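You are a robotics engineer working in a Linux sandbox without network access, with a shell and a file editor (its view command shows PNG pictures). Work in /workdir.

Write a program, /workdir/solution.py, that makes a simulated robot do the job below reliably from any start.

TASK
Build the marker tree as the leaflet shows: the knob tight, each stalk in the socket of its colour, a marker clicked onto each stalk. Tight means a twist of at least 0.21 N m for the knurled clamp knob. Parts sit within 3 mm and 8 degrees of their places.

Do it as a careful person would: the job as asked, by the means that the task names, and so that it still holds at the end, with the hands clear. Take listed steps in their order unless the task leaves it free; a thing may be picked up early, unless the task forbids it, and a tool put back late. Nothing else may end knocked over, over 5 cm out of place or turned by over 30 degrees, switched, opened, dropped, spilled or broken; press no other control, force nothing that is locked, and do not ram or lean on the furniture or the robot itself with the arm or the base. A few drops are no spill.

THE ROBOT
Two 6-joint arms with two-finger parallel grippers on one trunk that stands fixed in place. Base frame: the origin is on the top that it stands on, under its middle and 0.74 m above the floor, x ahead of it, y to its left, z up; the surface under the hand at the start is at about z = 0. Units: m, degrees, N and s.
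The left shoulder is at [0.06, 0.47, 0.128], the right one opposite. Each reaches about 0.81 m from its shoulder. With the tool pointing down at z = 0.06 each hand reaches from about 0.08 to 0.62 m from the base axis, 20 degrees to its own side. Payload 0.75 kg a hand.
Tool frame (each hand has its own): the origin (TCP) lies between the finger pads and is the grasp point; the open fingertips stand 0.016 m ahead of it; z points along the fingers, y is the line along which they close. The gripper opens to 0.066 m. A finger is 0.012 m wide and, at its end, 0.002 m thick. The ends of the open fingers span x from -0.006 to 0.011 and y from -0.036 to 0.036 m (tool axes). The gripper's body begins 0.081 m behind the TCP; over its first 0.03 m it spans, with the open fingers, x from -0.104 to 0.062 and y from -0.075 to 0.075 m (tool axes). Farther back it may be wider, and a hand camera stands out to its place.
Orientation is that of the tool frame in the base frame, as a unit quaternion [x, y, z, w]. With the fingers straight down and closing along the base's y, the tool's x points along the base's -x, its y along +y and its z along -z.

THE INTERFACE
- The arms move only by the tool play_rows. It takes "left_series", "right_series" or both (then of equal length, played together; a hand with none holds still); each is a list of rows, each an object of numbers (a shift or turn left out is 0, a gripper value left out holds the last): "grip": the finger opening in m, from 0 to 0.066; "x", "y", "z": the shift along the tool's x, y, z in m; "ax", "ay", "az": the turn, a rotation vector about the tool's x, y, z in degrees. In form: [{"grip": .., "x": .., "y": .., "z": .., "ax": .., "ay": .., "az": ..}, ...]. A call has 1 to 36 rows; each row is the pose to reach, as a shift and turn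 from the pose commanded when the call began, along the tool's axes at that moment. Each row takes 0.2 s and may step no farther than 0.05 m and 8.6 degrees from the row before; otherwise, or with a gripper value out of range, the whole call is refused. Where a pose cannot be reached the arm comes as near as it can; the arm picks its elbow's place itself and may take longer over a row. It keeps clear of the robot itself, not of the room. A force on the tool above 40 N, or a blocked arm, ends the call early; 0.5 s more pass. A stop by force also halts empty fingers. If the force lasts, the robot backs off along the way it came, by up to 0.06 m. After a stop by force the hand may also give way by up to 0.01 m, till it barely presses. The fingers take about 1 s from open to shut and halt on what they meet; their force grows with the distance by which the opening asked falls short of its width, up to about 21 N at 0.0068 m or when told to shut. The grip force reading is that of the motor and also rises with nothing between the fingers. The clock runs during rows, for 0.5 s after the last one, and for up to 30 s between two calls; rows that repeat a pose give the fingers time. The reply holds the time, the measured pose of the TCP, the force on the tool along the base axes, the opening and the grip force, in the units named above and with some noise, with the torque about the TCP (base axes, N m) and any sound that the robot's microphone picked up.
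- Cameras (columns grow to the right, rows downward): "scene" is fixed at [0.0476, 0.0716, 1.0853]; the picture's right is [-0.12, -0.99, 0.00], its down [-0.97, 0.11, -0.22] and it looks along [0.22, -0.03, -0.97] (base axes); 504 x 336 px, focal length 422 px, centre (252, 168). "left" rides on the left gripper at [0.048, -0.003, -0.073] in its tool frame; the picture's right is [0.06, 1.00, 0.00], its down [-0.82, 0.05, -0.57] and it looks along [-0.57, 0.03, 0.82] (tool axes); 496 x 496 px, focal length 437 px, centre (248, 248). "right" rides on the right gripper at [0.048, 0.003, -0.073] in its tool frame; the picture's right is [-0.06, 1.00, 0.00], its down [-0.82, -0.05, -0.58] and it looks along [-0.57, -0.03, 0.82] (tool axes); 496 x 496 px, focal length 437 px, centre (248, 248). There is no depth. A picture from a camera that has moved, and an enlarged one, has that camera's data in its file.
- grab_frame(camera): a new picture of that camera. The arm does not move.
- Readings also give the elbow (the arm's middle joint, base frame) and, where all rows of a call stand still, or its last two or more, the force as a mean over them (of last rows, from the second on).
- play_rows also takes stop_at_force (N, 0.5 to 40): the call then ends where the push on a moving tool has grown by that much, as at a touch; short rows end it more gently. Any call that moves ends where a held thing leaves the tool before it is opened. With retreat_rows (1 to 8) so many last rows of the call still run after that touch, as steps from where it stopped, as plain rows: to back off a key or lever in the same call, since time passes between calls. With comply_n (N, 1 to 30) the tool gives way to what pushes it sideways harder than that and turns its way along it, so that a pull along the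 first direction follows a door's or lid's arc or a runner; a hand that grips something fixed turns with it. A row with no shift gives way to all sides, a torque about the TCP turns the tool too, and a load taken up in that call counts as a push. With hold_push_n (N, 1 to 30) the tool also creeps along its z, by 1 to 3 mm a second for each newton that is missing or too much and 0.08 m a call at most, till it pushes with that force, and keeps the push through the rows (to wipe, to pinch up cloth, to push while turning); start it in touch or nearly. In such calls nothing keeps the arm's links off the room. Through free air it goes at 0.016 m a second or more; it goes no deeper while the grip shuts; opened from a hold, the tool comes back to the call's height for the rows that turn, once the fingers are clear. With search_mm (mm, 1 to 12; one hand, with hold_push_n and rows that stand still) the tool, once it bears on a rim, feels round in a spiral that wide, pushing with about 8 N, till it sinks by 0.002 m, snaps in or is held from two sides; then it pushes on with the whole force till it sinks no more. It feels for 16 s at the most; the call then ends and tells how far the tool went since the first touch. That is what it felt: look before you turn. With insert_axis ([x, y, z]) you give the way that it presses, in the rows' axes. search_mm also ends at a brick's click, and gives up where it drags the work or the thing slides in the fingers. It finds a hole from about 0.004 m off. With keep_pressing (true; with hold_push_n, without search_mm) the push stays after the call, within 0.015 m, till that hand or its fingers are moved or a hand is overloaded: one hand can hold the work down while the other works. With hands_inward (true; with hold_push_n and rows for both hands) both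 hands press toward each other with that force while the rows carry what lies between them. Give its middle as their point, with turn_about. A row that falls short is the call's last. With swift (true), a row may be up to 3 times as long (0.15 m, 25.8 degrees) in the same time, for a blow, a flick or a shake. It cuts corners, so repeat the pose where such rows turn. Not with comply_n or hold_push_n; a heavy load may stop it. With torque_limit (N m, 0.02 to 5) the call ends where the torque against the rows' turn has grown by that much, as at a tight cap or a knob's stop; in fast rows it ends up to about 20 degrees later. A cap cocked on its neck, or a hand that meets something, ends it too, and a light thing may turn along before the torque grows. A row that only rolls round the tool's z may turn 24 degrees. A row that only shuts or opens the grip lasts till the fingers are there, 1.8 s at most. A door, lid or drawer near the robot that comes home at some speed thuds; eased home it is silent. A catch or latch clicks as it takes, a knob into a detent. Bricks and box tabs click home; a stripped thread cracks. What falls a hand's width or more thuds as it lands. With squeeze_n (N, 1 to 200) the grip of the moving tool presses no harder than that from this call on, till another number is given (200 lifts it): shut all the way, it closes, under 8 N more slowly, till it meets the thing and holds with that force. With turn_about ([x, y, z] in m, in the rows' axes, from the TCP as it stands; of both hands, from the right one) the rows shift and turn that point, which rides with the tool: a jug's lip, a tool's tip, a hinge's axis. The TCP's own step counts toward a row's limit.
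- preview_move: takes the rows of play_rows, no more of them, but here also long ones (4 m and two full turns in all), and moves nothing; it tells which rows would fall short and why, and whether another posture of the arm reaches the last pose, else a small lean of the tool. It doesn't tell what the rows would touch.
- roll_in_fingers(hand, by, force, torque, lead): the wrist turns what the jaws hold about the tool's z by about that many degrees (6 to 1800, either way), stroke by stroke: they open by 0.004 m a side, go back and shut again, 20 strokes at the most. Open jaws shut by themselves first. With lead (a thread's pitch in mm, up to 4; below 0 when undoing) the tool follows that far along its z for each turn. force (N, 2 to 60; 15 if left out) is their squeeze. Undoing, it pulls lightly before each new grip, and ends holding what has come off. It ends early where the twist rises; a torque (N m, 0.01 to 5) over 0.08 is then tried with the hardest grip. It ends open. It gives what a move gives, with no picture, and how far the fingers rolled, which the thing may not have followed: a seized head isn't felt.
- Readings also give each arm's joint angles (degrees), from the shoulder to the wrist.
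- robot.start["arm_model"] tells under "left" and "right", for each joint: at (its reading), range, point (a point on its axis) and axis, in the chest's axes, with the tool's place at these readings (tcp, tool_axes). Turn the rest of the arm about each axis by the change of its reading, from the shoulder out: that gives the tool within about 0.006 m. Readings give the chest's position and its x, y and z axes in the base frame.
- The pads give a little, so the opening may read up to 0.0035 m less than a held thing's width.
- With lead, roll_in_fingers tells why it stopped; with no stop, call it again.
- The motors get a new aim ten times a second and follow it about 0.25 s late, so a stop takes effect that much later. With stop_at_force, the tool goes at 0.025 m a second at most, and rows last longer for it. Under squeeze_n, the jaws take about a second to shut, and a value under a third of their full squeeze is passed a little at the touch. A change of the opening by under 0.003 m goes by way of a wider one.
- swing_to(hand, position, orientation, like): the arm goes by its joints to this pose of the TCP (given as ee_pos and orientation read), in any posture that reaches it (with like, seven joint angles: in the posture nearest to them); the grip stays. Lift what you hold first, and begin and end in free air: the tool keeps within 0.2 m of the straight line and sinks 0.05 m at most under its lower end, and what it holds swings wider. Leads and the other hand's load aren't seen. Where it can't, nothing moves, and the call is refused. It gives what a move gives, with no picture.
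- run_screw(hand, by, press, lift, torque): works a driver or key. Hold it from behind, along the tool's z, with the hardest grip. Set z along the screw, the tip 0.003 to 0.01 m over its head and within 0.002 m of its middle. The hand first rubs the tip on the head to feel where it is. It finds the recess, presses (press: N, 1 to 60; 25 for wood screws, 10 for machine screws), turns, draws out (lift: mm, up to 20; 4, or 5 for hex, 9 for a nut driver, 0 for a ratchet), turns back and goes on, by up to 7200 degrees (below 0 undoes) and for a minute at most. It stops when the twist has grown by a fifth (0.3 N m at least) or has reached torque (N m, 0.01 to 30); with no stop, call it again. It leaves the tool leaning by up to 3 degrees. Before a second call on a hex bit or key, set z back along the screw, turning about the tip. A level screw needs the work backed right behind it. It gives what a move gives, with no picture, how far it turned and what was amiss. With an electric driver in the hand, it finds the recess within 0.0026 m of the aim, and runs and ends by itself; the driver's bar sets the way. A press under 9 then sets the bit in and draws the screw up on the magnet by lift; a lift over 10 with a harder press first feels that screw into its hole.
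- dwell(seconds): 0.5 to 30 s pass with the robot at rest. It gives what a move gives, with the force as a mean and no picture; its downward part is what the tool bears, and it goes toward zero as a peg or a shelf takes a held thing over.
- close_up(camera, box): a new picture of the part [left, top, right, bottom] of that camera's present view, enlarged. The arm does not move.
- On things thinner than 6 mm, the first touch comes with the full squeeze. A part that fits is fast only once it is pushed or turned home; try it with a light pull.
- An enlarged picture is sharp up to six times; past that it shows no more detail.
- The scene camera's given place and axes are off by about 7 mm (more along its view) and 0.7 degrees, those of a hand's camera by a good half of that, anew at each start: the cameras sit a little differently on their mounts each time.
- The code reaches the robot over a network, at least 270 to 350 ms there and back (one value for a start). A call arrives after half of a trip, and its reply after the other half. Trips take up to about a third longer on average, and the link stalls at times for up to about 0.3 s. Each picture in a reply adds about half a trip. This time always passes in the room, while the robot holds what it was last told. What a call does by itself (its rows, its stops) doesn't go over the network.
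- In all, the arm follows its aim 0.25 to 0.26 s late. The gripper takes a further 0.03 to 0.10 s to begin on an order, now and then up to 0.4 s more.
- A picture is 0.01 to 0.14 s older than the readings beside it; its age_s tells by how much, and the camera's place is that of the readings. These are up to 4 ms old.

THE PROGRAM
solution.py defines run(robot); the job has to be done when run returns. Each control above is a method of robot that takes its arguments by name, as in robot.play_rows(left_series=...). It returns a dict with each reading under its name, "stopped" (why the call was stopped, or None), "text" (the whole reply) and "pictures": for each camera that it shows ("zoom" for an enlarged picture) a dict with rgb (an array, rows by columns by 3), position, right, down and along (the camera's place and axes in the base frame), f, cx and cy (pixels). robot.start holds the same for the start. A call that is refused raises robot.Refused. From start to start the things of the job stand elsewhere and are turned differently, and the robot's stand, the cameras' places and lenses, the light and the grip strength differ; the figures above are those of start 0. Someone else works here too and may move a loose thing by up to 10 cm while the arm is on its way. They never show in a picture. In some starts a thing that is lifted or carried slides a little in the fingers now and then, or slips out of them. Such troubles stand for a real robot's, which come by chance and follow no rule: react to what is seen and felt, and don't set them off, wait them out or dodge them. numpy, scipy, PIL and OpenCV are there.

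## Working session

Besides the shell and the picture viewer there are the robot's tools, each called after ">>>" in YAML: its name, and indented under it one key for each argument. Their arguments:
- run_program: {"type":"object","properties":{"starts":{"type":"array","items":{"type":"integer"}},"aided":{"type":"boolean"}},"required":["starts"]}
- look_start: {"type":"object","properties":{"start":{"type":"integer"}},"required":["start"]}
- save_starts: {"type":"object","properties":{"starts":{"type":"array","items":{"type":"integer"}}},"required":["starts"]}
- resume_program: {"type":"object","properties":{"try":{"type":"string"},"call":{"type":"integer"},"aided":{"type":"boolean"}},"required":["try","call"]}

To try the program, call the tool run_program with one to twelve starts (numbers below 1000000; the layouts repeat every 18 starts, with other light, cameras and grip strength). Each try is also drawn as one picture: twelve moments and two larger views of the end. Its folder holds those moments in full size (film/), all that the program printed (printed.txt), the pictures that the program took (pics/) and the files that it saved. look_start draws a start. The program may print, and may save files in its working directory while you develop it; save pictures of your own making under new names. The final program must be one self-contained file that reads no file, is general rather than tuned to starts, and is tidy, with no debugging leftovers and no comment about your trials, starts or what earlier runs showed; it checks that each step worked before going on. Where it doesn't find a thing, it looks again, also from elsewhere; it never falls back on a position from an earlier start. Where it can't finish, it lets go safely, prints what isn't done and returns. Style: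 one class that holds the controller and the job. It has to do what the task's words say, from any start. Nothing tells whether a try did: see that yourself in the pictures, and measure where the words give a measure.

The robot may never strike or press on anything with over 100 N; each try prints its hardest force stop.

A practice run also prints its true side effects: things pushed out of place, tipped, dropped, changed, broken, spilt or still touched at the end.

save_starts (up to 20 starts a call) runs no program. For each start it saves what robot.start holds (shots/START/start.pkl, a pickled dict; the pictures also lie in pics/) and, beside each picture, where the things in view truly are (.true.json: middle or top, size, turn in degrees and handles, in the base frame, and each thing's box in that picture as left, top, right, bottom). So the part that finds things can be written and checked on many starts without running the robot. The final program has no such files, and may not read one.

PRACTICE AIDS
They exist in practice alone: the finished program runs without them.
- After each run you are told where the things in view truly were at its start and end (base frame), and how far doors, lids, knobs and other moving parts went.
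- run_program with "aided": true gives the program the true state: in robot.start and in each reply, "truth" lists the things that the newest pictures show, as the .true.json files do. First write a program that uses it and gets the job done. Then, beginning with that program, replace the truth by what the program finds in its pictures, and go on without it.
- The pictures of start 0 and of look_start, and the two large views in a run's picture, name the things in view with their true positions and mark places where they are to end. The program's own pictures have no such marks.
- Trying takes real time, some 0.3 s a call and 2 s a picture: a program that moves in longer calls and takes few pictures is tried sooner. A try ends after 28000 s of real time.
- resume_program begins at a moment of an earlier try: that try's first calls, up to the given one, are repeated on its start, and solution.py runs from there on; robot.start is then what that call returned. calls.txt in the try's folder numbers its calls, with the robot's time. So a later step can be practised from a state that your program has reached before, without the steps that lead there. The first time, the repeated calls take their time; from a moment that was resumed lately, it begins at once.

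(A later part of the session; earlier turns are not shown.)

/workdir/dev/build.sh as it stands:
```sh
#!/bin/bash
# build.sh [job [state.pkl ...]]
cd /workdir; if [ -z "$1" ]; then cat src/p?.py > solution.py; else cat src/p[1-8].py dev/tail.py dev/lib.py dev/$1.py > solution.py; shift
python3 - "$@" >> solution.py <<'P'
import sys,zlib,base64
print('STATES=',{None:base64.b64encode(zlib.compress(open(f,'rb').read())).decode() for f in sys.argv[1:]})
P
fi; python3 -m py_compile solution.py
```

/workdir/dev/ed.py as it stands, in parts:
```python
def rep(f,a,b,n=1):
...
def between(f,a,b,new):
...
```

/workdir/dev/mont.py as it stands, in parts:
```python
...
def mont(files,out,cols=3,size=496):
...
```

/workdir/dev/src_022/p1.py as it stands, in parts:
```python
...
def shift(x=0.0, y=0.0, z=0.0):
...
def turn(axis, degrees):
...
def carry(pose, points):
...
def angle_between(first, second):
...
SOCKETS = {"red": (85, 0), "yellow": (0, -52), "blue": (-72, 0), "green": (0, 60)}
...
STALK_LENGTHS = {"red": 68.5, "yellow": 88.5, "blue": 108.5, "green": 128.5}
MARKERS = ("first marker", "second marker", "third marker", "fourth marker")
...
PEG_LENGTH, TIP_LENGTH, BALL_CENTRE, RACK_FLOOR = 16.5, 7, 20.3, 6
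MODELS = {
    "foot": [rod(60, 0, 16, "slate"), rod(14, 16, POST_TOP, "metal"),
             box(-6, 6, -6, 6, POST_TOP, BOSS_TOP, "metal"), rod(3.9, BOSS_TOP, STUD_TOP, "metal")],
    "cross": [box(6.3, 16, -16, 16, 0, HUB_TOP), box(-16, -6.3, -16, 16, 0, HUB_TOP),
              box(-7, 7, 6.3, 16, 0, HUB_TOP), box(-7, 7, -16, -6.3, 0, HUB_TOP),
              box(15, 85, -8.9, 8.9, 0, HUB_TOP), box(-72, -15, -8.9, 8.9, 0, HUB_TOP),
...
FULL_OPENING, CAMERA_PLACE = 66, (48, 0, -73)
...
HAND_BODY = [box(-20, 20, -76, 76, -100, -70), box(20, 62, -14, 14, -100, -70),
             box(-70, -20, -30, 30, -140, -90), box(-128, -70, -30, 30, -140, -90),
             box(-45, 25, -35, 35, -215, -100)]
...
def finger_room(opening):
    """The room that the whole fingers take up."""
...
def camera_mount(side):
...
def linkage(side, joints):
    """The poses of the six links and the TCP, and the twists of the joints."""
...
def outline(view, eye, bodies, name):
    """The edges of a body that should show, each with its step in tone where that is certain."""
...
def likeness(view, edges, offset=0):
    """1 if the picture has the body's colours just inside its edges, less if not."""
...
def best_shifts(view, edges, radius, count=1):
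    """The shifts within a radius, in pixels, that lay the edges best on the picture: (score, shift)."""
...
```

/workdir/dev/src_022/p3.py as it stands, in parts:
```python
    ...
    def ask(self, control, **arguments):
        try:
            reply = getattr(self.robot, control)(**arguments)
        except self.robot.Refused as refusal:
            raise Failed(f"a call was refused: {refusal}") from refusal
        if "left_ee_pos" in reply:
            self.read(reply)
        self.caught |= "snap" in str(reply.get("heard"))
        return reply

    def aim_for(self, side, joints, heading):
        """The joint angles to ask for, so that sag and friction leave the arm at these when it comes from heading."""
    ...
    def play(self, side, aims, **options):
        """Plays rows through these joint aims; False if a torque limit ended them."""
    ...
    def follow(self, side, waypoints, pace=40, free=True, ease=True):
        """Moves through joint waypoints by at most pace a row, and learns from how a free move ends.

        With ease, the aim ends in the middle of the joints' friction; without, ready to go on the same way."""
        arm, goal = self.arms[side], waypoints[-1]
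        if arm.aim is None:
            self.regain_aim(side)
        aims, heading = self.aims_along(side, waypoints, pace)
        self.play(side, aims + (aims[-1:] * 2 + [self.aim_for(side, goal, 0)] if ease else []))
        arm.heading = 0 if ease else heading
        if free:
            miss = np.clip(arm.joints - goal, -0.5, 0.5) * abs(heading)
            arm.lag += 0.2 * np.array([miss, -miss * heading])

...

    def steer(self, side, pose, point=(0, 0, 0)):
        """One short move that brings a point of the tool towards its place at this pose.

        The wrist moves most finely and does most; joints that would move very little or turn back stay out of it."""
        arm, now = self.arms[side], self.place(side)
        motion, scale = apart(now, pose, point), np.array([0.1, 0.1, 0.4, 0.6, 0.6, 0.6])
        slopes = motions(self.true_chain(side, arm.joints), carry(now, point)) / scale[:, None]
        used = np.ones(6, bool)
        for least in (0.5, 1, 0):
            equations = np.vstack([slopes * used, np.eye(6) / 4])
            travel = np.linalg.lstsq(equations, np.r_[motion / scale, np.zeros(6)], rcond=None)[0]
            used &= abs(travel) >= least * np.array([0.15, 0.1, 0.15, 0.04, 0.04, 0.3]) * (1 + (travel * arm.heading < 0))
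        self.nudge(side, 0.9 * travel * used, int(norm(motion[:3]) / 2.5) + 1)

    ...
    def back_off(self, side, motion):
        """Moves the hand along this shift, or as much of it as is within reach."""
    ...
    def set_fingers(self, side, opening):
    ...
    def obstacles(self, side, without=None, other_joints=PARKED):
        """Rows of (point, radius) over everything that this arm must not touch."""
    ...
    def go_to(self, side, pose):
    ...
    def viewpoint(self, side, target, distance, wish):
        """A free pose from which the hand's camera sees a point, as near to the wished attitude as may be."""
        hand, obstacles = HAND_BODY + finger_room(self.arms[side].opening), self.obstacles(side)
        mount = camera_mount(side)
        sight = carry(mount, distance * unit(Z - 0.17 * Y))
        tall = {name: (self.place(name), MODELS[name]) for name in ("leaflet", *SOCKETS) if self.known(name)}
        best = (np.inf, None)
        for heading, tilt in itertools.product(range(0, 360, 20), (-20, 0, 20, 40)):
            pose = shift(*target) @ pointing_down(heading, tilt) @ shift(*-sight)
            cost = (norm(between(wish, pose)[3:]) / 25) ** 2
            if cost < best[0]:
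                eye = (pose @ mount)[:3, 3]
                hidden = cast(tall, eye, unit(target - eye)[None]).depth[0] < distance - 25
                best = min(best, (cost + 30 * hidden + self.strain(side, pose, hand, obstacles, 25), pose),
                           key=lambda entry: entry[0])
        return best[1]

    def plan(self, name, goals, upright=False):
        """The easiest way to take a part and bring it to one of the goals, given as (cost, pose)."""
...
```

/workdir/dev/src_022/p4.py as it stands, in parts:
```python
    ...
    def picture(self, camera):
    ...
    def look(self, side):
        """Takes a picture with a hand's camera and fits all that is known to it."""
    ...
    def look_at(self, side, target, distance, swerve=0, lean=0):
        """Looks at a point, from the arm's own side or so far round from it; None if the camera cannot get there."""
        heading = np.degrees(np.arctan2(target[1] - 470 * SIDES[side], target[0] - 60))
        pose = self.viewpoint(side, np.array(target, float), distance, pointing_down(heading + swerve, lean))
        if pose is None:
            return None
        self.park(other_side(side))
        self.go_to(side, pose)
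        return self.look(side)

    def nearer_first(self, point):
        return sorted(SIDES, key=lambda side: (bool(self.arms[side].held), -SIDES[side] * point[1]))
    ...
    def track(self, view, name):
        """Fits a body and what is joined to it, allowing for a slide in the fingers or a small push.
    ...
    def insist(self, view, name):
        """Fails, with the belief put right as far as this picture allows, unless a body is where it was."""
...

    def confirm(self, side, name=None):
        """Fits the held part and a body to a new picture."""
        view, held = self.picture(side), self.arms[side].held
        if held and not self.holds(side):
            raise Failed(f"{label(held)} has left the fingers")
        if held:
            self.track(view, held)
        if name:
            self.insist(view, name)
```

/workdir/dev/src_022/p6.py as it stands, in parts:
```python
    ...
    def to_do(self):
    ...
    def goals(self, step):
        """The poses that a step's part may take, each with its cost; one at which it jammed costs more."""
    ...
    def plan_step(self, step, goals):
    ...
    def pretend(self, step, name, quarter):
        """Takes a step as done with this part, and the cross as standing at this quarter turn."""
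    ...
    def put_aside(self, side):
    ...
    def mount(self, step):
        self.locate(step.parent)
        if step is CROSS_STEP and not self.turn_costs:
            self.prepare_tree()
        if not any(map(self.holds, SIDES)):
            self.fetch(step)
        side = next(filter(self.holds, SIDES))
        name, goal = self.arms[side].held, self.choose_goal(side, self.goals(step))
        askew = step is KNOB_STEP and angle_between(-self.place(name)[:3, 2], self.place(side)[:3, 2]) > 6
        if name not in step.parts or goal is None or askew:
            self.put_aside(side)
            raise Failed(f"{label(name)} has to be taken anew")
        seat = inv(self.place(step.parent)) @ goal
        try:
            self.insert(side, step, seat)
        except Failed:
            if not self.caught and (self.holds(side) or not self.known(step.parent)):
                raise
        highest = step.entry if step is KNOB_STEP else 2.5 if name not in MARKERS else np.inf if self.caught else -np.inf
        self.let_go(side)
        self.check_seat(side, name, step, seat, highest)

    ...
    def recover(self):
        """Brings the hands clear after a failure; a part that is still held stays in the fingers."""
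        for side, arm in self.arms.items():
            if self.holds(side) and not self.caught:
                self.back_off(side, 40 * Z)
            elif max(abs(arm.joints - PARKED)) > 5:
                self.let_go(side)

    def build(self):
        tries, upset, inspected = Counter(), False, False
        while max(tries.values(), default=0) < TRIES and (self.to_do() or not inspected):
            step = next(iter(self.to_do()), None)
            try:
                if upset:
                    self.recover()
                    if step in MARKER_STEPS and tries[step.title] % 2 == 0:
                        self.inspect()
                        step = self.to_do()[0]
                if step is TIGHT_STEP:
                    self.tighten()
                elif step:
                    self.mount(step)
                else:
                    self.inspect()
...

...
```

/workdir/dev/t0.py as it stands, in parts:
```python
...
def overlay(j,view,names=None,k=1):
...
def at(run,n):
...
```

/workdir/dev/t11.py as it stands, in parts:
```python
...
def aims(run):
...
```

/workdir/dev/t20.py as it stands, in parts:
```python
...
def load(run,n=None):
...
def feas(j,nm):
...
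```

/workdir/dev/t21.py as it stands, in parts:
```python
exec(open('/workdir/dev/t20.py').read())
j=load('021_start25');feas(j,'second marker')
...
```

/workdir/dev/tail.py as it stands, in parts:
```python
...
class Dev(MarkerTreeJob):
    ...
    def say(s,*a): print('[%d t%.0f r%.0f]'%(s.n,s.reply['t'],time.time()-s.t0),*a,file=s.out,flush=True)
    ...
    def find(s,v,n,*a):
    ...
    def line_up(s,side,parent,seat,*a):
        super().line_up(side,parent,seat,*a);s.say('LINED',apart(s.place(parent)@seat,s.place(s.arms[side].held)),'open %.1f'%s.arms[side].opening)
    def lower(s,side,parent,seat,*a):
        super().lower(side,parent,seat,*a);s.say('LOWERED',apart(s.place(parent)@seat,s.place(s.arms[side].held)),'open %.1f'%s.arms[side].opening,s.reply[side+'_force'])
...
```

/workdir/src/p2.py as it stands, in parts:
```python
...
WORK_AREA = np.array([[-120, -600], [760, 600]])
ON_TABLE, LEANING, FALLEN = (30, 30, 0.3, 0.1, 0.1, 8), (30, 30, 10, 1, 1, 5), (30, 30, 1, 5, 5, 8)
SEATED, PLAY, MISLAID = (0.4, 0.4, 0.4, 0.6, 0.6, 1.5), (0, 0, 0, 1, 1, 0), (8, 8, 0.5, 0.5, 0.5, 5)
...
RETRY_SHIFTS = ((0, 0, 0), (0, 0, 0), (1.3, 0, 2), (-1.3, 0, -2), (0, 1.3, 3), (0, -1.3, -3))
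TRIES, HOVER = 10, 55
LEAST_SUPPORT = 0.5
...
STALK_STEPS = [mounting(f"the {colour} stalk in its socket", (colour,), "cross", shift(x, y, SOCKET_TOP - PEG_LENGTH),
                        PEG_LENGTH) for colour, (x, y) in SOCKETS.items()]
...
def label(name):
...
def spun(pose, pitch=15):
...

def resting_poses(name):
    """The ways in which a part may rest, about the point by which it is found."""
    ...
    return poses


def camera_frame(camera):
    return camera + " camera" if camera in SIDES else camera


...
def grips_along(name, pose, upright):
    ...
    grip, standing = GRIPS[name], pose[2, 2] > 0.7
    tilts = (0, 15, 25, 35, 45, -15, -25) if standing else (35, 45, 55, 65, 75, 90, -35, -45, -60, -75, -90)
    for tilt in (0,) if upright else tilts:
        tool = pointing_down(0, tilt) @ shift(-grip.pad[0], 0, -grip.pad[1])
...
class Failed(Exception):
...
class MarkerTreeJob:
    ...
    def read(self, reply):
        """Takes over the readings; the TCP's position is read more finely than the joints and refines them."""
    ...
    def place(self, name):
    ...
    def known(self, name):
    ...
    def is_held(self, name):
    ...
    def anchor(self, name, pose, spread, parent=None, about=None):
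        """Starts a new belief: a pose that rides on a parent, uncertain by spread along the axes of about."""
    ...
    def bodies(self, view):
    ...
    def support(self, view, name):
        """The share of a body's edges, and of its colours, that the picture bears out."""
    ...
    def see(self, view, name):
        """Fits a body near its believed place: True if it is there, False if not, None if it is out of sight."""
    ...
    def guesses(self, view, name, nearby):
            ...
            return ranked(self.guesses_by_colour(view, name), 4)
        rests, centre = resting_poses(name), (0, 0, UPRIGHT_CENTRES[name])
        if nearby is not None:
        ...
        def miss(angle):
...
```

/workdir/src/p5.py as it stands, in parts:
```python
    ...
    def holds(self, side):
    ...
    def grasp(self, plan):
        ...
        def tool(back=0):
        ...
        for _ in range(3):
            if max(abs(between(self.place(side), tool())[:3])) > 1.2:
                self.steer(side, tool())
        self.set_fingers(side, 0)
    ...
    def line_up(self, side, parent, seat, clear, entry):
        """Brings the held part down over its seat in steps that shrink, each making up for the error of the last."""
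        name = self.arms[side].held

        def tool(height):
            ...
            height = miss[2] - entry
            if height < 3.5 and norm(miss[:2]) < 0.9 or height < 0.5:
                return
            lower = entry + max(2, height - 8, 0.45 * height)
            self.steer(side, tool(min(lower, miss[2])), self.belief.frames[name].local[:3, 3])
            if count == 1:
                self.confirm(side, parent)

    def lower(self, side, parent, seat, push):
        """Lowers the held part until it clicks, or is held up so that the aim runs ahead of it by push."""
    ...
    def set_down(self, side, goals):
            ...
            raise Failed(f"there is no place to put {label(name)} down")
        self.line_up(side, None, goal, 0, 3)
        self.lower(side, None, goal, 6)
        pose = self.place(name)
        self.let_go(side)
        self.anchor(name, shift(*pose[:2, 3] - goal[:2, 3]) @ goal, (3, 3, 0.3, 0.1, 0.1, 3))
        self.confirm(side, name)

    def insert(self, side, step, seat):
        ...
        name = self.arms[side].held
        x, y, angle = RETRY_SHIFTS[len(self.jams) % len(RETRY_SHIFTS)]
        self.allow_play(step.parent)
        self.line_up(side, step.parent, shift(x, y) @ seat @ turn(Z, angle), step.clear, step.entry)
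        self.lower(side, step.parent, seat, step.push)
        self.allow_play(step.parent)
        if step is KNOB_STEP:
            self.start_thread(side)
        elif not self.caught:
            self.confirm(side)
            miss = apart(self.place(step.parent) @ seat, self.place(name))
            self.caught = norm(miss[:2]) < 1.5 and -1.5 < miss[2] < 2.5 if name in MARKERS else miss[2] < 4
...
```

View /workdir/v/m.png

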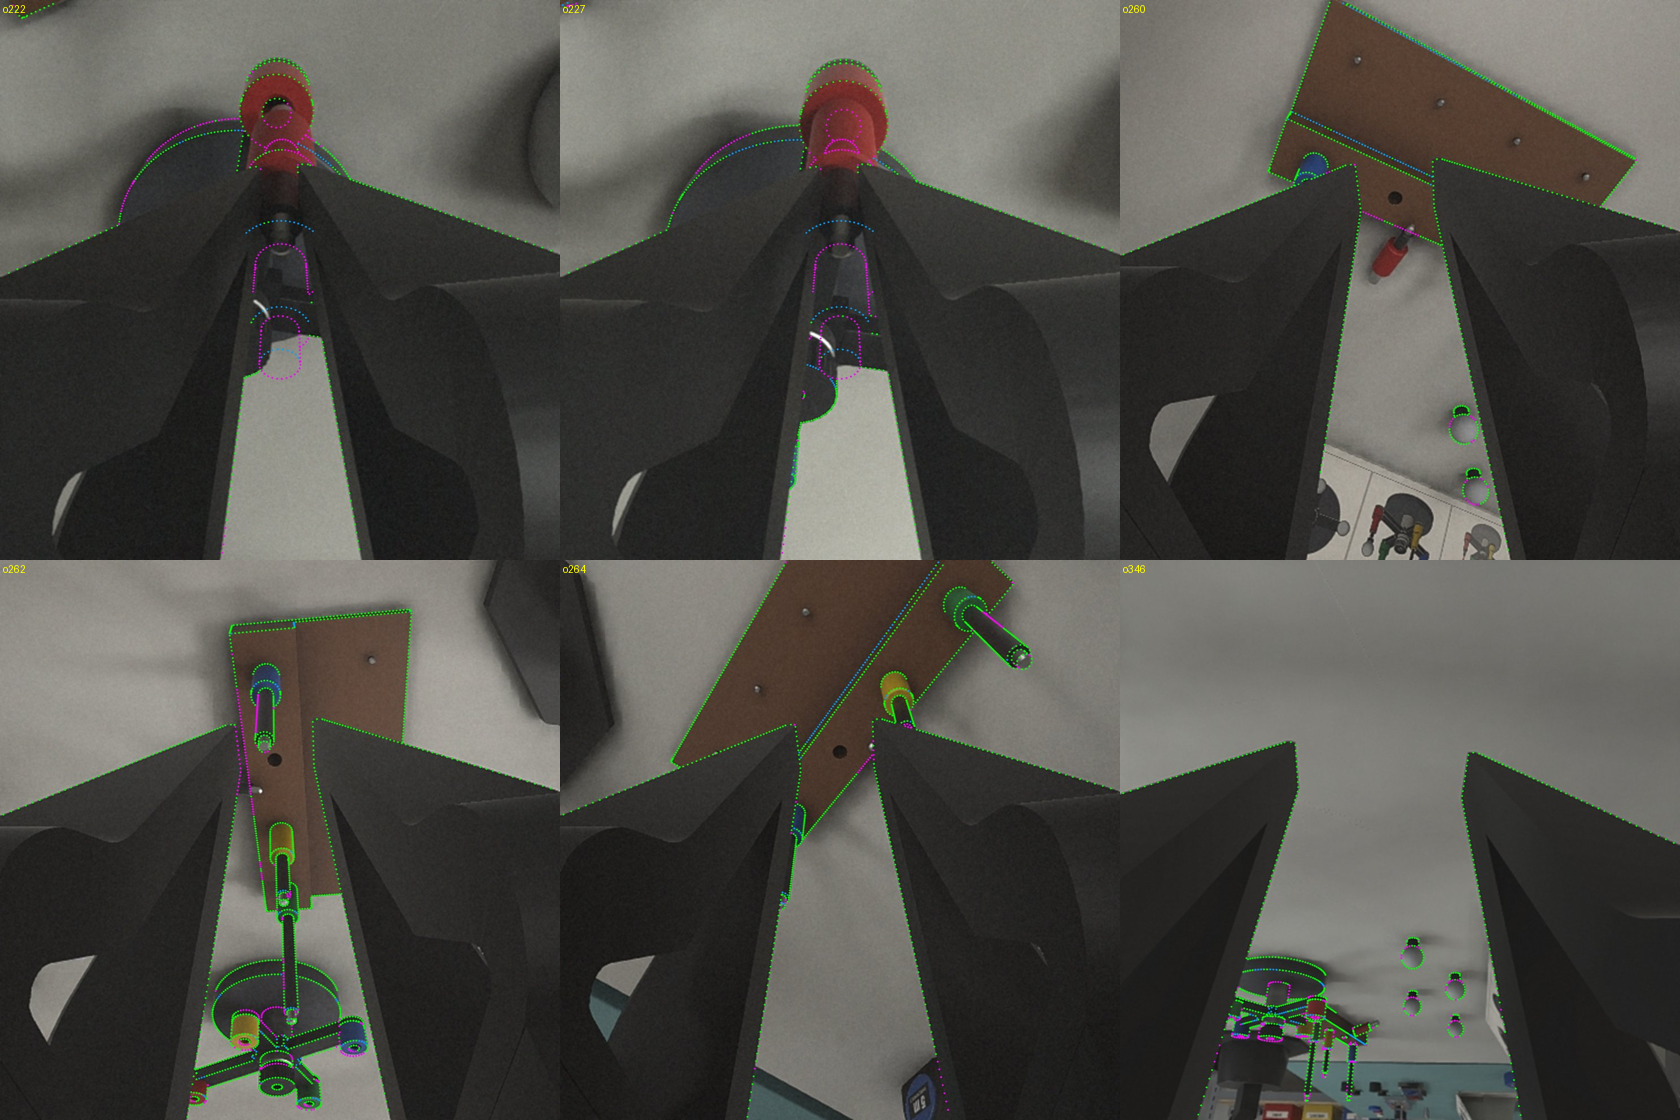

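```bash
cd /workdir; export OMP_NUM_THREADS=1 OPENBLAS_NUM_THREADS=1 PYTHONPATH=$PYTHONPATH:/workdir/dev; python3 - <<'E'
from ed import *
# resting poses, grips
between('p2.py','def resting_poses(name):','def camera_frame','''def resting_poses(name, propped=False):
    """The ways in which a part may rest, about the point by which it is found; propped, with one end on something."""
    if name == "leaflet":
        return [turn(Z, heading) @ turn(X, 60.3) for heading in range(-105, -74, 3)]
    poses = [shift(z=RACK_FLOOR if name in SOCKETS else 0)]
    if name in MARKERS:
        poses += [pose @ turn(Y, 73.5) @ shift(z=-BALL_CENTRE) for pose in spun(shift(z=12.5), 20)]
    if name in SOCKETS:
        peg_up = 90 + np.degrees(np.arcsin(13.5 / (STALK_LENGTHS[name] - 32)))
        for height, pitch in ((7.5, 90), (13, 74), (16, peg_up))[:3 if propped else 1]:
            poses += [pose @ turn(Y, pitch) @ shift(z=-32) for pose in spun(shift(z=height), 6)]
    return poses


''')
rep('p2.py','rests, centre = resting_poses(name), (0','rests, centre = resting_poses(name, name in self.fallen), (0')
rep('p2.py','''    tilts = (0, 15, 25, 35, 45, -15, -25) if standing else (35, 45, 55, 65, 75, 90, -35, -45, -60, -75, -90)
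''','''    tilts = (0, 15, 25, 35, 45, -15, -25) if standing else (35, 45, 55, 65, 75, 90, 105, 120, -35, *range(-45, -121, -15))
''')
rep('p2.py','(30, 30, 1, 5, 5, 8)','(30, 30, 2, 5, 5, 8)')
rep('p2.py','TRIES, HOVER = 10, 55','TRIES, HOVER = 14, 55')
# moving
rep('p3.py','''        except self.robot.Refused as refusal:
            raise''','''        except self.robot.Refused as refusal:
            for arm in self.arms.values():
                arm.aim = None
            raise''')
rep('p3.py','''        self.play(side, aims + (aims[-1:] * 2 + [self.aim_for(side, goal, 0)] if ease else []))
''','''        unwinding = list(np.linspace(arm.aim, aims[0], int(max(abs(aims[0] - arm.aim)) / 2.5) + 2)[1:-1])
        self.play(side, unwinding + aims + (aims[-1:] * 2 + [self.aim_for(side, goal, 0)] if ease else []))
''')
rep('p3.py','''    def steer(self, side, pose, point=(0, 0, 0)):''','''    def is_held_up(self, side):
        """Whether the aim has run farther ahead of the hand than the joints' friction accounts for."""
        arm = self.arms[side]
        return norm(between(linkage(side, arm.aim).tool, linkage(side, self.aim_for(side, arm.joints, arm.heading)).tool)[:3]) > 11

    def steer(self, side, pose, point=(0, 0, 0)):''')
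rep('p5.py','''            if height < 3.5 and norm(miss[:2]) < 0.9 or height < 0.5:
                return
''','''            if height < 3.5 and norm(miss[:2]) < 0.9 or height < 0.5 or self.caught:
                return
            if self.is_held_up(side):
                raise Failed(f"{label(name)} is held up on its way down")
''')
rep('p5.py','''            if max(abs(between(self.place(side), tool())[:3])) > 1.2:
''','''            if max(abs(between(self.place(side), tool())[:3])) > 1.2 and not self.is_held_up(side):
''')
rep('p5.py','''        if not self.caught:
            self.jams.append(seat)
            raise''','''        if not self.caught:
            raise''')
rep('p6.py','''            if not self.caught and (self.holds(side) or not self.known(step.parent)):
                raise
''','''            if not self.caught and (self.holds(side) or not self.known(step.parent)):
                self.jams.append(seat)
                raise
''')
rep('p6.py','''        if name not in step.parts or goal is None or askew:
            self.put_aside(side)
''','''        if name not in step.parts or goal is None or askew or len(self.jams) >= len(RETRY_SHIFTS):
            self.jams = []
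            self.put_aside(side)
''')
rep('p5.py','RETRY_SHIFTS[len(self.jams) % len(RETRY_SHIFTS)]','RETRY_SHIFTS[len(self.jams)]')
between('p5.py','        self.line_up(side, None, goal, 0, 3)','        pose = self.place(name)\n        self.let_go','''        try:
            self.line_up(side, None, goal, 0, 3)
            self.lower(side, None, goal, 6)
        except Failed:
            if self.place(name)[2, 3] > HOVER or not self.holds(side):
                raise
''')
rep('p5.py','''        self.anchor(name, shift(*pose[:2, 3] - goal[:2, 3]) @ goal, (3, 3, 0.3, 0.1, 0.1, 3))
''','''        self.anchor(name, shift(*pose[:2, 3] - goal[:2, 3]) @ goal, (3, 3, 0.3, 0.1, 0.1, 3))
''')
# looking
rep('p3.py','''        hand, obstacles = HAND_BODY + finger_room(self.arms[side].opening), self.obstacles(side)
        mount = camera_mount(side)''','''        hand, obstacles = HAND_BODY + finger_room(FULL_OPENING), self.obstacles(side)
        mount = camera_mount(side)''')
rep('p4.py','''        self.go_to(side, pose)
        return self.look(side)''','''        self.go_to(side, pose)
        if not self.arms[side].held and self.arms[side].opening < FULL_OPENING - 5:
            self.set_fingers(side, FULL_OPENING)
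        return self.look(side)''')
between('p4.py','    def confirm(self, side, name=None):',None,'''    def find_in_fingers(self, view, side):
        """Looks for a held part that has swung far round the pads or, if a stalk, slid down to its shaft."""
        name, before = self.arms[side].held, self.belief
        pad, pose, guesses = self.pad(side, name), self.place(name), []
        slides = range(0, int(STALK_LENGTHS[name]) - 30, 5) if name in SOCKETS else (0,)
        for slide, swing in itertools.product(slides, range(-48, 49, 8)):
            guess = pad @ turn(Y, swing) @ inv(pad) @ pose @ shift(z=-slide)
            edges = outline(view, self.place(view.camera), {**self.bodies(view), name: (guess, MODELS[name])}, name)
            if edges.bounding.sum() >= 20:
                guesses.append((best_shifts(view, edges, 8)[0][0] * likeness(view, edges), guess))
        best = (LEAST_SUPPORT, before)
        for _, guess in sorted(guesses, key=lambda entry: -entry[0])[:5]:
            self.belief = copy.deepcopy(before)
            self.anchor(name, guess, (3, 0.6, 4, 1.5, 5, 1.5), side, pad)
            self.see(view, name)
            best = max(best, (self.support(view, name), self.belief), key=lambda entry: entry[0])
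        self.belief = best[1]

    def confirm(self, side, name=None):
        """Fits the held part and a body to a new picture."""
        view, held = self.picture(side), self.arms[side].held
        if held and not self.holds(side):
            raise Failed(f"{label(held)} has left the fingers")
        if held and (self.track(view, held) or 0) < 0.4:
            self.find_in_fingers(view, side)
        if name:
            self.insist(view, name)
''')
# order of the stalks
rep('p6.py','''    def build(self):
        tries, upset, inspected = Counter(), False, False
        while max(tries.values(), default=0) < TRIES and (self.to_do() or not inspected):
            step = next(iter(self.to_do()), None)
''','''    def next_step(self, tries):
        """The steps come in their order, but a stalk that gives trouble waits for the other stalks."""
        steps = self.to_do()
        if steps and steps[0] in STALK_STEPS:
            return min((step for step in steps if step in STALK_STEPS),
                       key=lambda step: (not self.is_held(step.parts[0]), tries[step.title] // 2))
        return next(iter(steps), None)

    def build(self):
        tries, upset, inspected = Counter(), False, False
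        while max(tries.values(), default=0) < TRIES and (self.to_do() or not inspected):
            step = self.next_step(tries)
''')
rep('p6.py','step = self.to_do()[0]','step = self.next_step(tries)')
E
cat > dev/t22.py <<'E'
exec(open('/workdir/dev/t0.py').read())
from mont import mont
ims=[]
for run,ns in (('023_start24',(222,224)),('023_start26',(328,330)),('023_start28',(251,327))):
  for n in ns:
    try: j,v=at(run,n)
    except Exception as e: print(run,n,e);continue
    side='right';nm=j.arms[side].held;p0=j.place(nm);t=time.time();j.find_in_fingers(v,side)
    print(run,n,nm,between(p0,j.place(nm)),'%.2f'%j.support(v,nm),'%.1fs'%(time.time()-t));ims.append(overlay(j,v,[nm],2))
mont(ims,'/workdir/v/m.png',3,560)
E
python3 dev/t22.py
```

```text
023_start24 222 red [  0.1   0.  -27.1   0.2   0.3  -0. ] 0.78 3.3s
023_start24 224 red [  0.6   1.9 -27.1   2.9  -0.7   0.3] 0.53 4.5s
023_start26 328 blue [  0.6  -0.6 -27.3  -0.5  -0.3   0. ] 0.93 4.7s
023_start26 330 blue [  1.5  -1.  -28.2  -0.5  -0.5  -0. ] 0.93 5.1s
023_start28 251 yellow [ -0.8  -0.4 -27.8   0.   -0.1   0. ] 0.92 4.8s
023_start28 327 green [  1.9   0.  -29.6   0.1  -0.9   0. ] 0.98 5.6s
```

View /workdir/v/m.png

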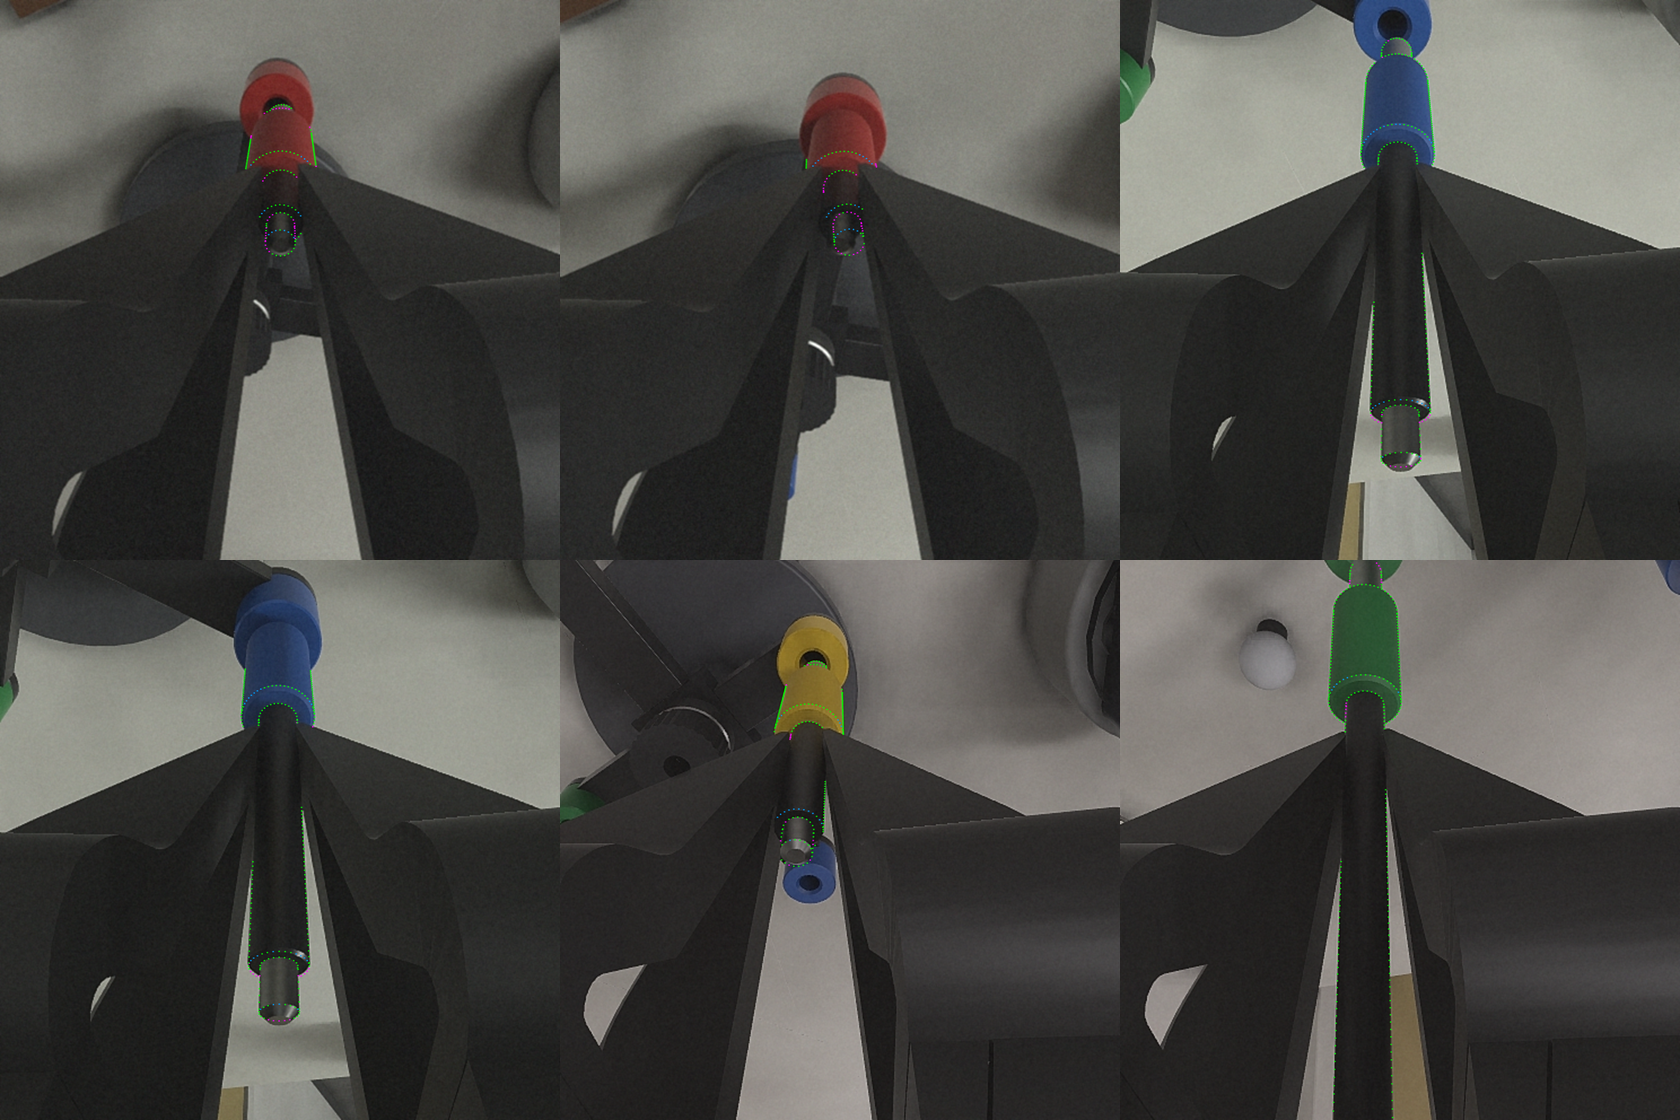

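```bash
cd /workdir; export OMP_NUM_THREADS=1 OPENBLAS_NUM_THREADS=1 PYTHONPATH=$PYTHONPATH:/workdir/dev; python3 - <<'E'
from ed import *
between('p5.py','        try:\n            self.line_up(side, None, goal, 0, 3)','        pose = self.place(name)\n        self.let_go','''        if self.line_up(side, None, goal, 0, 3):
            self.lower(side, None, goal, 6)
''')
rep('p5.py','''            if height < 3.5 and norm(miss[:2]) < 0.9 or height < 0.5 or self.caught:
                return
            if self.is_held_up(side):
                raise Failed(f"{label(name)} is held up on its way down")
''','''            if height < 3.5 and norm(miss[:2]) < 0.9 or height < 0.5 or self.caught or self.is_held_up(side):
                break
''')
rep('p5.py','''            if count == 1:
                self.confirm(side, parent)
''','''            if count == 1:
                self.confirm(side, parent)
        return not self.is_held_up(side)
''')
rep('p5.py','''each making up for the error of the last."""''','''each making up for the error of the last.

        Returns False if something holds it up on the way."""''')
rep('p5.py','''        self.line_up(side, step.parent, shift(x, y) @ seat @ turn(Z, angle), step.clear, step.entry)
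        self.lower(side, step.parent, seat, step.push)
''','''        if self.line_up(side, step.parent, shift(x, y) @ seat @ turn(Z, angle), step.clear, step.entry):
            self.lower(side, step.parent, seat, step.push)
        elif not self.caught:
            raise Failed(f"{label(name)} is held up on its way down")
''')
rep('p6.py','''                self.back_off(side, 40 * Z)
''','''                self.back_off(side, 40 * Z)
                self.confirm(side)
''')
import re
f='/workdir/dev/tail.py';s=open(f).read()
s=s.replace("super().line_up(side,parent,seat,*a);s.say('LINED',","r=super().line_up(side,parent,seat,*a);s.say('LINED',r,").replace("'open %.1f'%s.arms[side].opening)\n    def lower","'open %.1f'%s.arms[side].opening,'lead %.1f'%s.lead(side));return r\n    def lead(s,side):\n        a=s.arms[side];return norm(between(linkage(side,a.aim).tool,linkage(side,s.aim_for(side,a.joints,a.heading)).tool)[:3])\n    def lower")
open(f,'w').write(s)
E
cat > dev/t22.py <<'E'
exec(open('/workdir/dev/t20.py').read())
from mont import mont
j,v=at('023_start32',260);print(j.fallen);t=time.time()
print(j.find(v,'red'),time.time()-t)
if j.known('red'):
    print(j.place('red').round(2),carry(j.place('red'),(0,0,34)),j.support(v,'red'))
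    j.table_view=load('023_start32').table_view
    feas(j,'red');st=STALK_STEPS[0];print(j.plan_step(st,j.goals(st)).cost)
    for c in ('yellow','blue','green'): j.pretend(STALK_STEPS[list(SOCKETS).index(c)],c,0)
    feas(j,'red');p=j.plan_step(st,j.goals(st));print(p.cost,angle_between(-p.grip[:3,2],Z))
E
python3 dev/t22.py
```

```text
{'red'}
True 2.9873290061950684
[[  -0.3    0.2   -0.9  339.5]
 [  -0.1   -1.    -0.2 -300.8]
 [  -0.9    0.     0.3   -0.5]
 [   0.     0.     0.     1. ]] [ 307.8 -306.6   10.5] 0.7739130434782608
red [ 339.5 -300.8   -0.5] [-0.9 -0.2  0.3]
left []
right ['75/3.4', '90/2.3', '75/1.7', '90/1.2']
74 [(200, 140), (220, 160), (220, 180), (200, 200), (180, 180), (140, 120), (200, 240), (160, 180), (220, 260), (180, 240), (120, 140), (180, 260), (120, 160), (420, 240)]
10.450982841655247
red [ 339.5 -300.8   -0.5] [-0.9 -0.2  0.3]
left []
right ['55/4.4', '65/2.4', '75/2.3', '60/1.9', '90/2.3', '75/1.2', '90/1.2']
74 [(200, 140), (220, 160), (220, 180), (200, 200), (180, 180), (140, 120), (200, 240), (160, 180), (220, 260), (180, 240), (120, 140), (180, 260), (120, 160), (420, 240)]
8.837317380292985 65.0
```

```bash
cd /workdir; cat > dev/jdrop.py <<'E'
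def job(d):
    rng=np.random.default_rng(int(abs(d.robot.start['right_ee_pos'][0])*1e4)+int(d.robot.start['pictures']['scene']['rgb'].sum())%1000)
    s_,m_=rng.permutation(list(SOCKETS)),rng.permutation(MARKERS)
    low={str(s_[0]),str(m_[0])}
    high={str(s_[1]):rng.uniform(50,80),str(m_[1]):rng.uniform(20,60),str(rng.choice(['knob','washer','cross'])):rng.uniform(30,60)}
    d.say('DROPS',low,high)
    def drop(side):
        d.say('FORCED',d.arms[side].held,d.place(d.arms[side].held)[:3,3]);d.set_fingers(side,d.arms[side].opening+12);d.set_fingers(side,0);raise Failed('forced drop')
    take=Dev.take
    def t(s,plan):
        take(s,plan)
        if plan.name in low: low.discard(plan.name);drop(plan.side)
        if plan.name in high:
            s.back_off(plan.side,high.pop(plan.name)*Z);drop(plan.side)
    Dev.take=t
    d.run()
E
dev/build.sh jdrop
```

```text
(no output)
```

>>> run_program:
  starts: [42,44,46,50]
  aided: true

```text
start 42: the program ran to its end; ended at 1040 s after 378 calls; force stops 0; side effects: none; picture: runs/024_start42/film.png
truly, at the start (base frame, m): marker foot middle [0.187, 0.028, 0.038], turned 69.0 degrees; marker cross middle [0.249, 0.265, 0.011], turned -83.0 degrees; thick washer middle [0.445, 0.108, 0.005], turned -162.0 degrees; marker stalk middle [0.241, -0.221, 0.04], turned -82.0 degrees; marker stalk middle [0.227, -0.118, 0.07], turned -82.0 degrees; marker stalk middle [0.248, -0.273, 0.06], turned -82.0 degrees; marker stalk middle [0.234, -0.17, 0.05], turned -82.0 degrees; knurled clamp knob middle [0.317, -0.034, 0.008], turned 10.0 degrees; reflecting marker middle [0.294, -0.344, 0.016], turned -127.0 degrees; reflecting marker middle [0.482, -0.127, 0.016], turned 83.0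 degrees; reflecting marker middle [0.375, -0.024, 0.016], turned -95.0 degrees; reflecting marker middle [0.369, -0.122, 0.016], turned -72.0 degrees; leaflet middle [0.611, 0.158, 0.133], turned -92.0 degrees; marker rack middle [0.205, -0.2, 0.01], turned -82.0 degrees; tape measure middle [0.625, -0.425, 0.033], turned -70.0 degrees
truly, at the end (base frame, m): marker foot middle [0.186, 0.026, 0.038], turned 70.0 degrees; marker cross middle [0.179, 0.024, 0.061], turned 160.0 degrees; marker stalk middle [0.107, 0.055, 0.089], turned 142.0 degrees; marker stalk middle [0.166, -0.031, 0.119], turned -66.0 degrees; marker stalk middle [0.254, 0.0, 0.109], turned -51.0 degrees; marker stalk middle [0.176, -0.086, 0.01], turned 6.0 degrees; knurled clamp knob middle [0.186, 0.026, 0.077], turned 27.0 degrees; reflecting marker middle [0.294, -0.344, 0.016], turned -127.0 degrees; reflecting marker middle [0.482, -0.127, 0.016], turned 83.0 degrees; reflecting marker middle [0.375, -0.024, 0.016], turned -95.0 degrees; reflecting marker middle [0.369, -0.122, 0.016], turned -72.0 degrees; front plate middle [0.335, -0.91, 0.019], turned -90.0 degrees; plate rest middle [0.335, -0.91, 0.007], turned -90.0 degrees
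Trouble with the washer on the stud: the washer is not where it was.
Trouble with the knob on the stud: forced drop.
The knob holds a twist of 0.32 N m.
Trouble with the red stalk in its socket: forced drop.
Trouble with the yellow stalk in its socket: forced drop.
Trouble with the yellow stalk in its socket: no hand can bring the yellow stalk to its seat.
Trouble with the blue stalk in its socket: the blue stalk did not go home.
Trouble with the yellow stalk in its socket: no hand can bring the yellow stalk to its seat.
Trouble with the yellow stalk in its socket: no hand can bring the yellow stalk to its seat.
Trouble with the yellow stalk in its socket: no hand can bring the yellow stalk to its seat.
Trouble with the yellow stalk in its socket: no hand can bring the yellow stalk to its seat.
Trouble with the yellow stalk in its socket: no hand can bring the yellow stalk to its seat.
Trouble with the yellow stalk in its socket: no hand can bring the yellow stalk to its seat.
Trouble with the yellow stalk in its socket: no hand can bring the yellow stalk to its seat.
Trouble with the yellow stalk in its socket: no hand can bring the yellow stalk to its seat.
Trouble with the yellow stalk in its socket: no hand can bring the yellow stalk to its seat.
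Trouble with the yellow stalk in its socket: no hand can bring the yellow stalk to its seat.
Trouble with the yellow stalk in its socket: no hand can bring the yellow stalk to its seat.
Trouble with the yellow stalk in its socket: no hand can bring the yellow stalk to its seat.
Not done: the yellow stalk in its socket; a marker on the red stalk; a marker on the yellow stalk; a marker on the blue stalk; a marker on the green stalk.

start 44: the program ran to its end; ended at 1148 s after 526 calls; force stops 0; side effects: none; picture: runs/024_start44/film.png
truly, at the start (base frame, m): marker foot middle [0.183, -0.059, 0.038], turned 48.0 degrees; marker cross middle [0.176, 0.216, 0.011], turned -125.0 degrees; thick washer middle [0.419, 0.183, 0.005], turned 97.0 degrees; marker stalk middle [0.323, -0.353, 0.04], turned -87.0 degrees; marker stalk middle [0.318, -0.249, 0.07], turned -87.0 degrees; marker stalk middle [0.325, -0.405, 0.06], turned -87.0 degrees; marker stalk middle [0.32, -0.301, 0.05], turned -87.0 degrees; knurled clamp knob middle [0.416, -0.143, 0.008], turned 173.0 degrees; reflecting marker middle [0.463, -0.252, 0.016], turned 73.0 degrees; reflecting marker middle [0.13, -0.314, 0.016], turned 130.0 degrees; reflecting marker middle [0.319, -0.146, 0.016], turned 149.0 degrees; reflecting marker middle [0.199, -0.28, 0.016], turned -161.0 degrees; marker rack middle [0.289, -0.329, 0.01], turned -87.0 degrees; pencil middle [0.645, 0.375, 0.004], turned -78.0 degrees
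truly, at the end (base frame, m): marker foot middle [0.182, -0.061, 0.038], turned 48.0 degrees; marker cross middle [0.19, -0.062, 0.061], turned -42.0 degrees; thick washer middle [0.182, -0.061, 0.064], turned 26.0 degrees; marker stalk middle [0.222, -0.016, 0.119], turned -110.0 degrees; marker stalk middle [0.128, -0.013, 0.109], turned 121.0 degrees; marker stalk middle [0.147, -0.099, 0.099], turned 49.0 degrees; knurled clamp knob middle [0.182, -0.061, 0.077], turned 128.0 degrees; reflecting marker middle [0.245, -0.118, 0.133], turned 135.0 degrees; reflecting marker middle [0.128, -0.013, 0.173], turned -151.0 degrees; reflecting marker middle [0.222, -0.016, 0.193], turned 122.0 degrees; reflecting marker middle [0.147, -0.099, 0.153], turned -84.0 degrees; marker rack middle [0.289, -0.328, 0.01], turned -87.0 degrees
Trouble with the cross on the foot: forced drop.
The knob holds a twist of 0.32 N m.
Trouble with the blue stalk in its socket: forced drop.
Trouble with the blue stalk in its socket: the blue stalk is held up on its way down.
Trouble with the blue stalk in its socket: the blue stalk is held up on its way down.
Trouble with the blue stalk in its socket: the blue stalk is held up on its way down.
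Trouble with the green stalk in its socket: forced drop.
Trouble with a marker on the yellow stalk: forced drop.
Trouble with a marker on the yellow stalk: forced drop.
The marker tree is built.

start 46: the program ran to its end; ended at 1193 s after 528 calls; force stops 0; side effects: none; picture: runs/024_start46/film.png
truly, at the start (base frame, m): marker foot middle [0.184, 0.005, 0.038], turned 23.0 degrees; marker cross middle [0.312, 0.273, 0.011], turned -86.0 degrees; thick washer middle [0.328, 0.015, 0.005], turned -44.0 degrees; marker stalk middle [0.327, -0.267, 0.04], turned -82.0 degrees; marker stalk middle [0.312, -0.164, 0.07], turned -82.0 degrees; marker stalk middle [0.334, -0.319, 0.06], turned -82.0 degrees; marker stalk middle [0.319, -0.216, 0.05], turned -82.0 degrees; knurled clamp knob middle [0.384, 0.033, 0.008], turned -153.0 degrees; reflecting marker middle [0.152, -0.32, 0.016], turned 53.0 degrees; reflecting marker middle [0.316, 0.077, 0.016], turned 57.0 degrees; reflecting marker middle [0.15, -0.135, 0.016], turned -155.0 degrees; reflecting marker middle [0.399, -0.065, 0.016], turned -25.0 degrees; leaflet middle [0.603, 0.039, 0.133], turned -91.0 degrees; marker rack middle [0.291, -0.246, 0.01], turned -82.0 degrees
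truly, at the end (base frame, m): marker foot middle [0.184, 0.006, 0.038], turned 22.0 degrees; marker cross middle [0.191, 0.002, 0.061], turned -68.0 degrees; thick washer middle [0.185, 0.006, 0.064], turned -152.0 degrees; marker stalk middle [0.216, -0.073, 0.089], turned -83.0 degrees; marker stalk middle [0.24, 0.028, 0.119], turned -34.0 degrees; marker stalk middle [0.158, 0.073, 0.109], turned 32.0 degrees; marker stalk middle [0.136, -0.013, 0.099], turned 51.0 degrees; knurled clamp knob middle [0.184, 0.006, 0.077], turned 108.0 degrees; reflecting marker middle [0.136, -0.013, 0.153], turned 45.0 degrees; reflecting marker middle [0.216, -0.073, 0.133], turned 78.0 degrees; reflecting marker middle [0.24, 0.028, 0.193], turned 43.0 degrees; reflecting marker middle [0.158, 0.073, 0.173], turned -33.0 degrees; marker rack middle [0.291, -0.245, 0.01], turned -82.0 degrees
Trouble with the washer on the stud: forced drop.
Trouble with the washer on the stud: the washer did not go home.
The knob holds a twist of 0.33 N m.
Trouble with the blue stalk in its socket: forced drop.
Trouble with the green stalk in its socket: forced drop.
Trouble with the green stalk in its socket: the green stalk is held up on its way down.
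Trouble with the green stalk in its socket: the green stalk is held up on its way down.
Trouble with the green stalk in its socket: the green stalk is held up on its way down.
Trouble with a marker on the yellow stalk: forced drop.
Trouble with a marker on the blue stalk: forced drop.
The marker tree is built.

start 50: the program ran to its end; ended at 6959 s after 1497 calls; force stops 0; side effects: none; picture: runs/024_start50/film.png
truly, at the start (base frame, m): marker foot middle [0.236, -0.066, 0.038], turned -144.0 degrees; marker cross middle [0.305, 0.213, 0.011], turned -126.0 degrees; thick washer middle [0.351, -0.223, 0.005], turned -119.0 degrees; marker stalk middle [0.268, -0.329, 0.04], turned -78.0 degrees; marker stalk middle [0.247, -0.227, 0.07], turned -78.0 degrees; marker stalk middle [0.278, -0.38, 0.06], turned -78.0 degrees; marker stalk middle [0.257, -0.278, 0.05], turned -78.0 degrees; knurled clamp knob middle [0.46, -0.44, 0.008], turned 45.0 degrees; reflecting marker middle [0.468, -0.076, 0.016], turned 133.0 degrees; reflecting marker middle [0.421, 0.036, 0.016], turned 146.0 degrees; reflecting marker middle [0.466, -0.274, 0.016], turned 149.0 degrees; reflecting marker middle [0.405, -0.148, 0.016], turned -101.0 degrees; marker rack middle [0.231, -0.31, 0.01], turned -78.0 degrees; leaflet middle [0.605, -0.065, 0.133], turned -89.0 degrees; tape measure middle [0.625, -0.525, 0.033], turned -70.0 degrees
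truly, at the end (base frame, m): marker foot middle [0.235, -0.068, 0.038], turned -142.0 degrees; marker cross middle [0.243, -0.071, 0.061], turned -52.0 degrees; marker stalk middle [0.268, -0.329, 0.04], turned -78.0 degrees; marker stalk middle [0.247, -0.227, 0.07], turned -78.0 degrees; marker stalk middle [0.278, -0.38, 0.06], turned -78.0 degrees; marker stalk middle [0.257, -0.278, 0.05], turned -78.0 degrees; knurled clamp knob middle [0.235, -0.068, 0.083], turned -34.0 degrees; reflecting marker middle [0.468, -0.076, 0.016], turned 133.0 degrees; reflecting marker middle [0.421, 0.036, 0.016], turned 146.0 degrees; reflecting marker middle [0.466, -0.274, 0.016], turned 149.0 degrees; reflecting marker middle [0.405, -0.148, 0.016], turned -101.0 degrees; marker rack middle [0.231, -0.31, 0.01], turned -78.0 degrees
Trouble with the cross on the foot: forced drop.
Trouble with the washer on the stud: the cross is not where it was.
Trouble with the knob tight: the knob is not where it was.
Trouble with the knob tight: the knob is nowhere to be seen.
Trouble with the knob tight: the knob is nowhere to be seen.
Trouble with the knob tight: the knob is nowhere to be seen.
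Trouble with the knob tight: the knob is nowhere to be seen.
Trouble with the knob tight: the knob is nowhere to be seen.
Trouble with the knob tight: the knob is nowhere to be seen.
Trouble with the knob tight: the knob is nowhere to be seen.
Trouble with the knob tight: the knob is nowhere to be seen.
Trouble with the knob tight: the knob is nowhere to be seen.
Trouble with the knob tight: the knob is nowhere to be seen.
Trouble with the knob tight: the knob is nowhere to be seen.
Trouble with the knob tight: the knob is nowhere to be seen.
Trouble with the knob tight: the knob is nowhere to be seen.
Not done: the knob tight; the red stalk in its socket; the yellow stalk in its socket; the blue stalk in its socket; the green stalk in its socket; a marker on the red stalk; a marker on the yellow stalk; a marker on the blue stalk; a marker on the green stalk.
```

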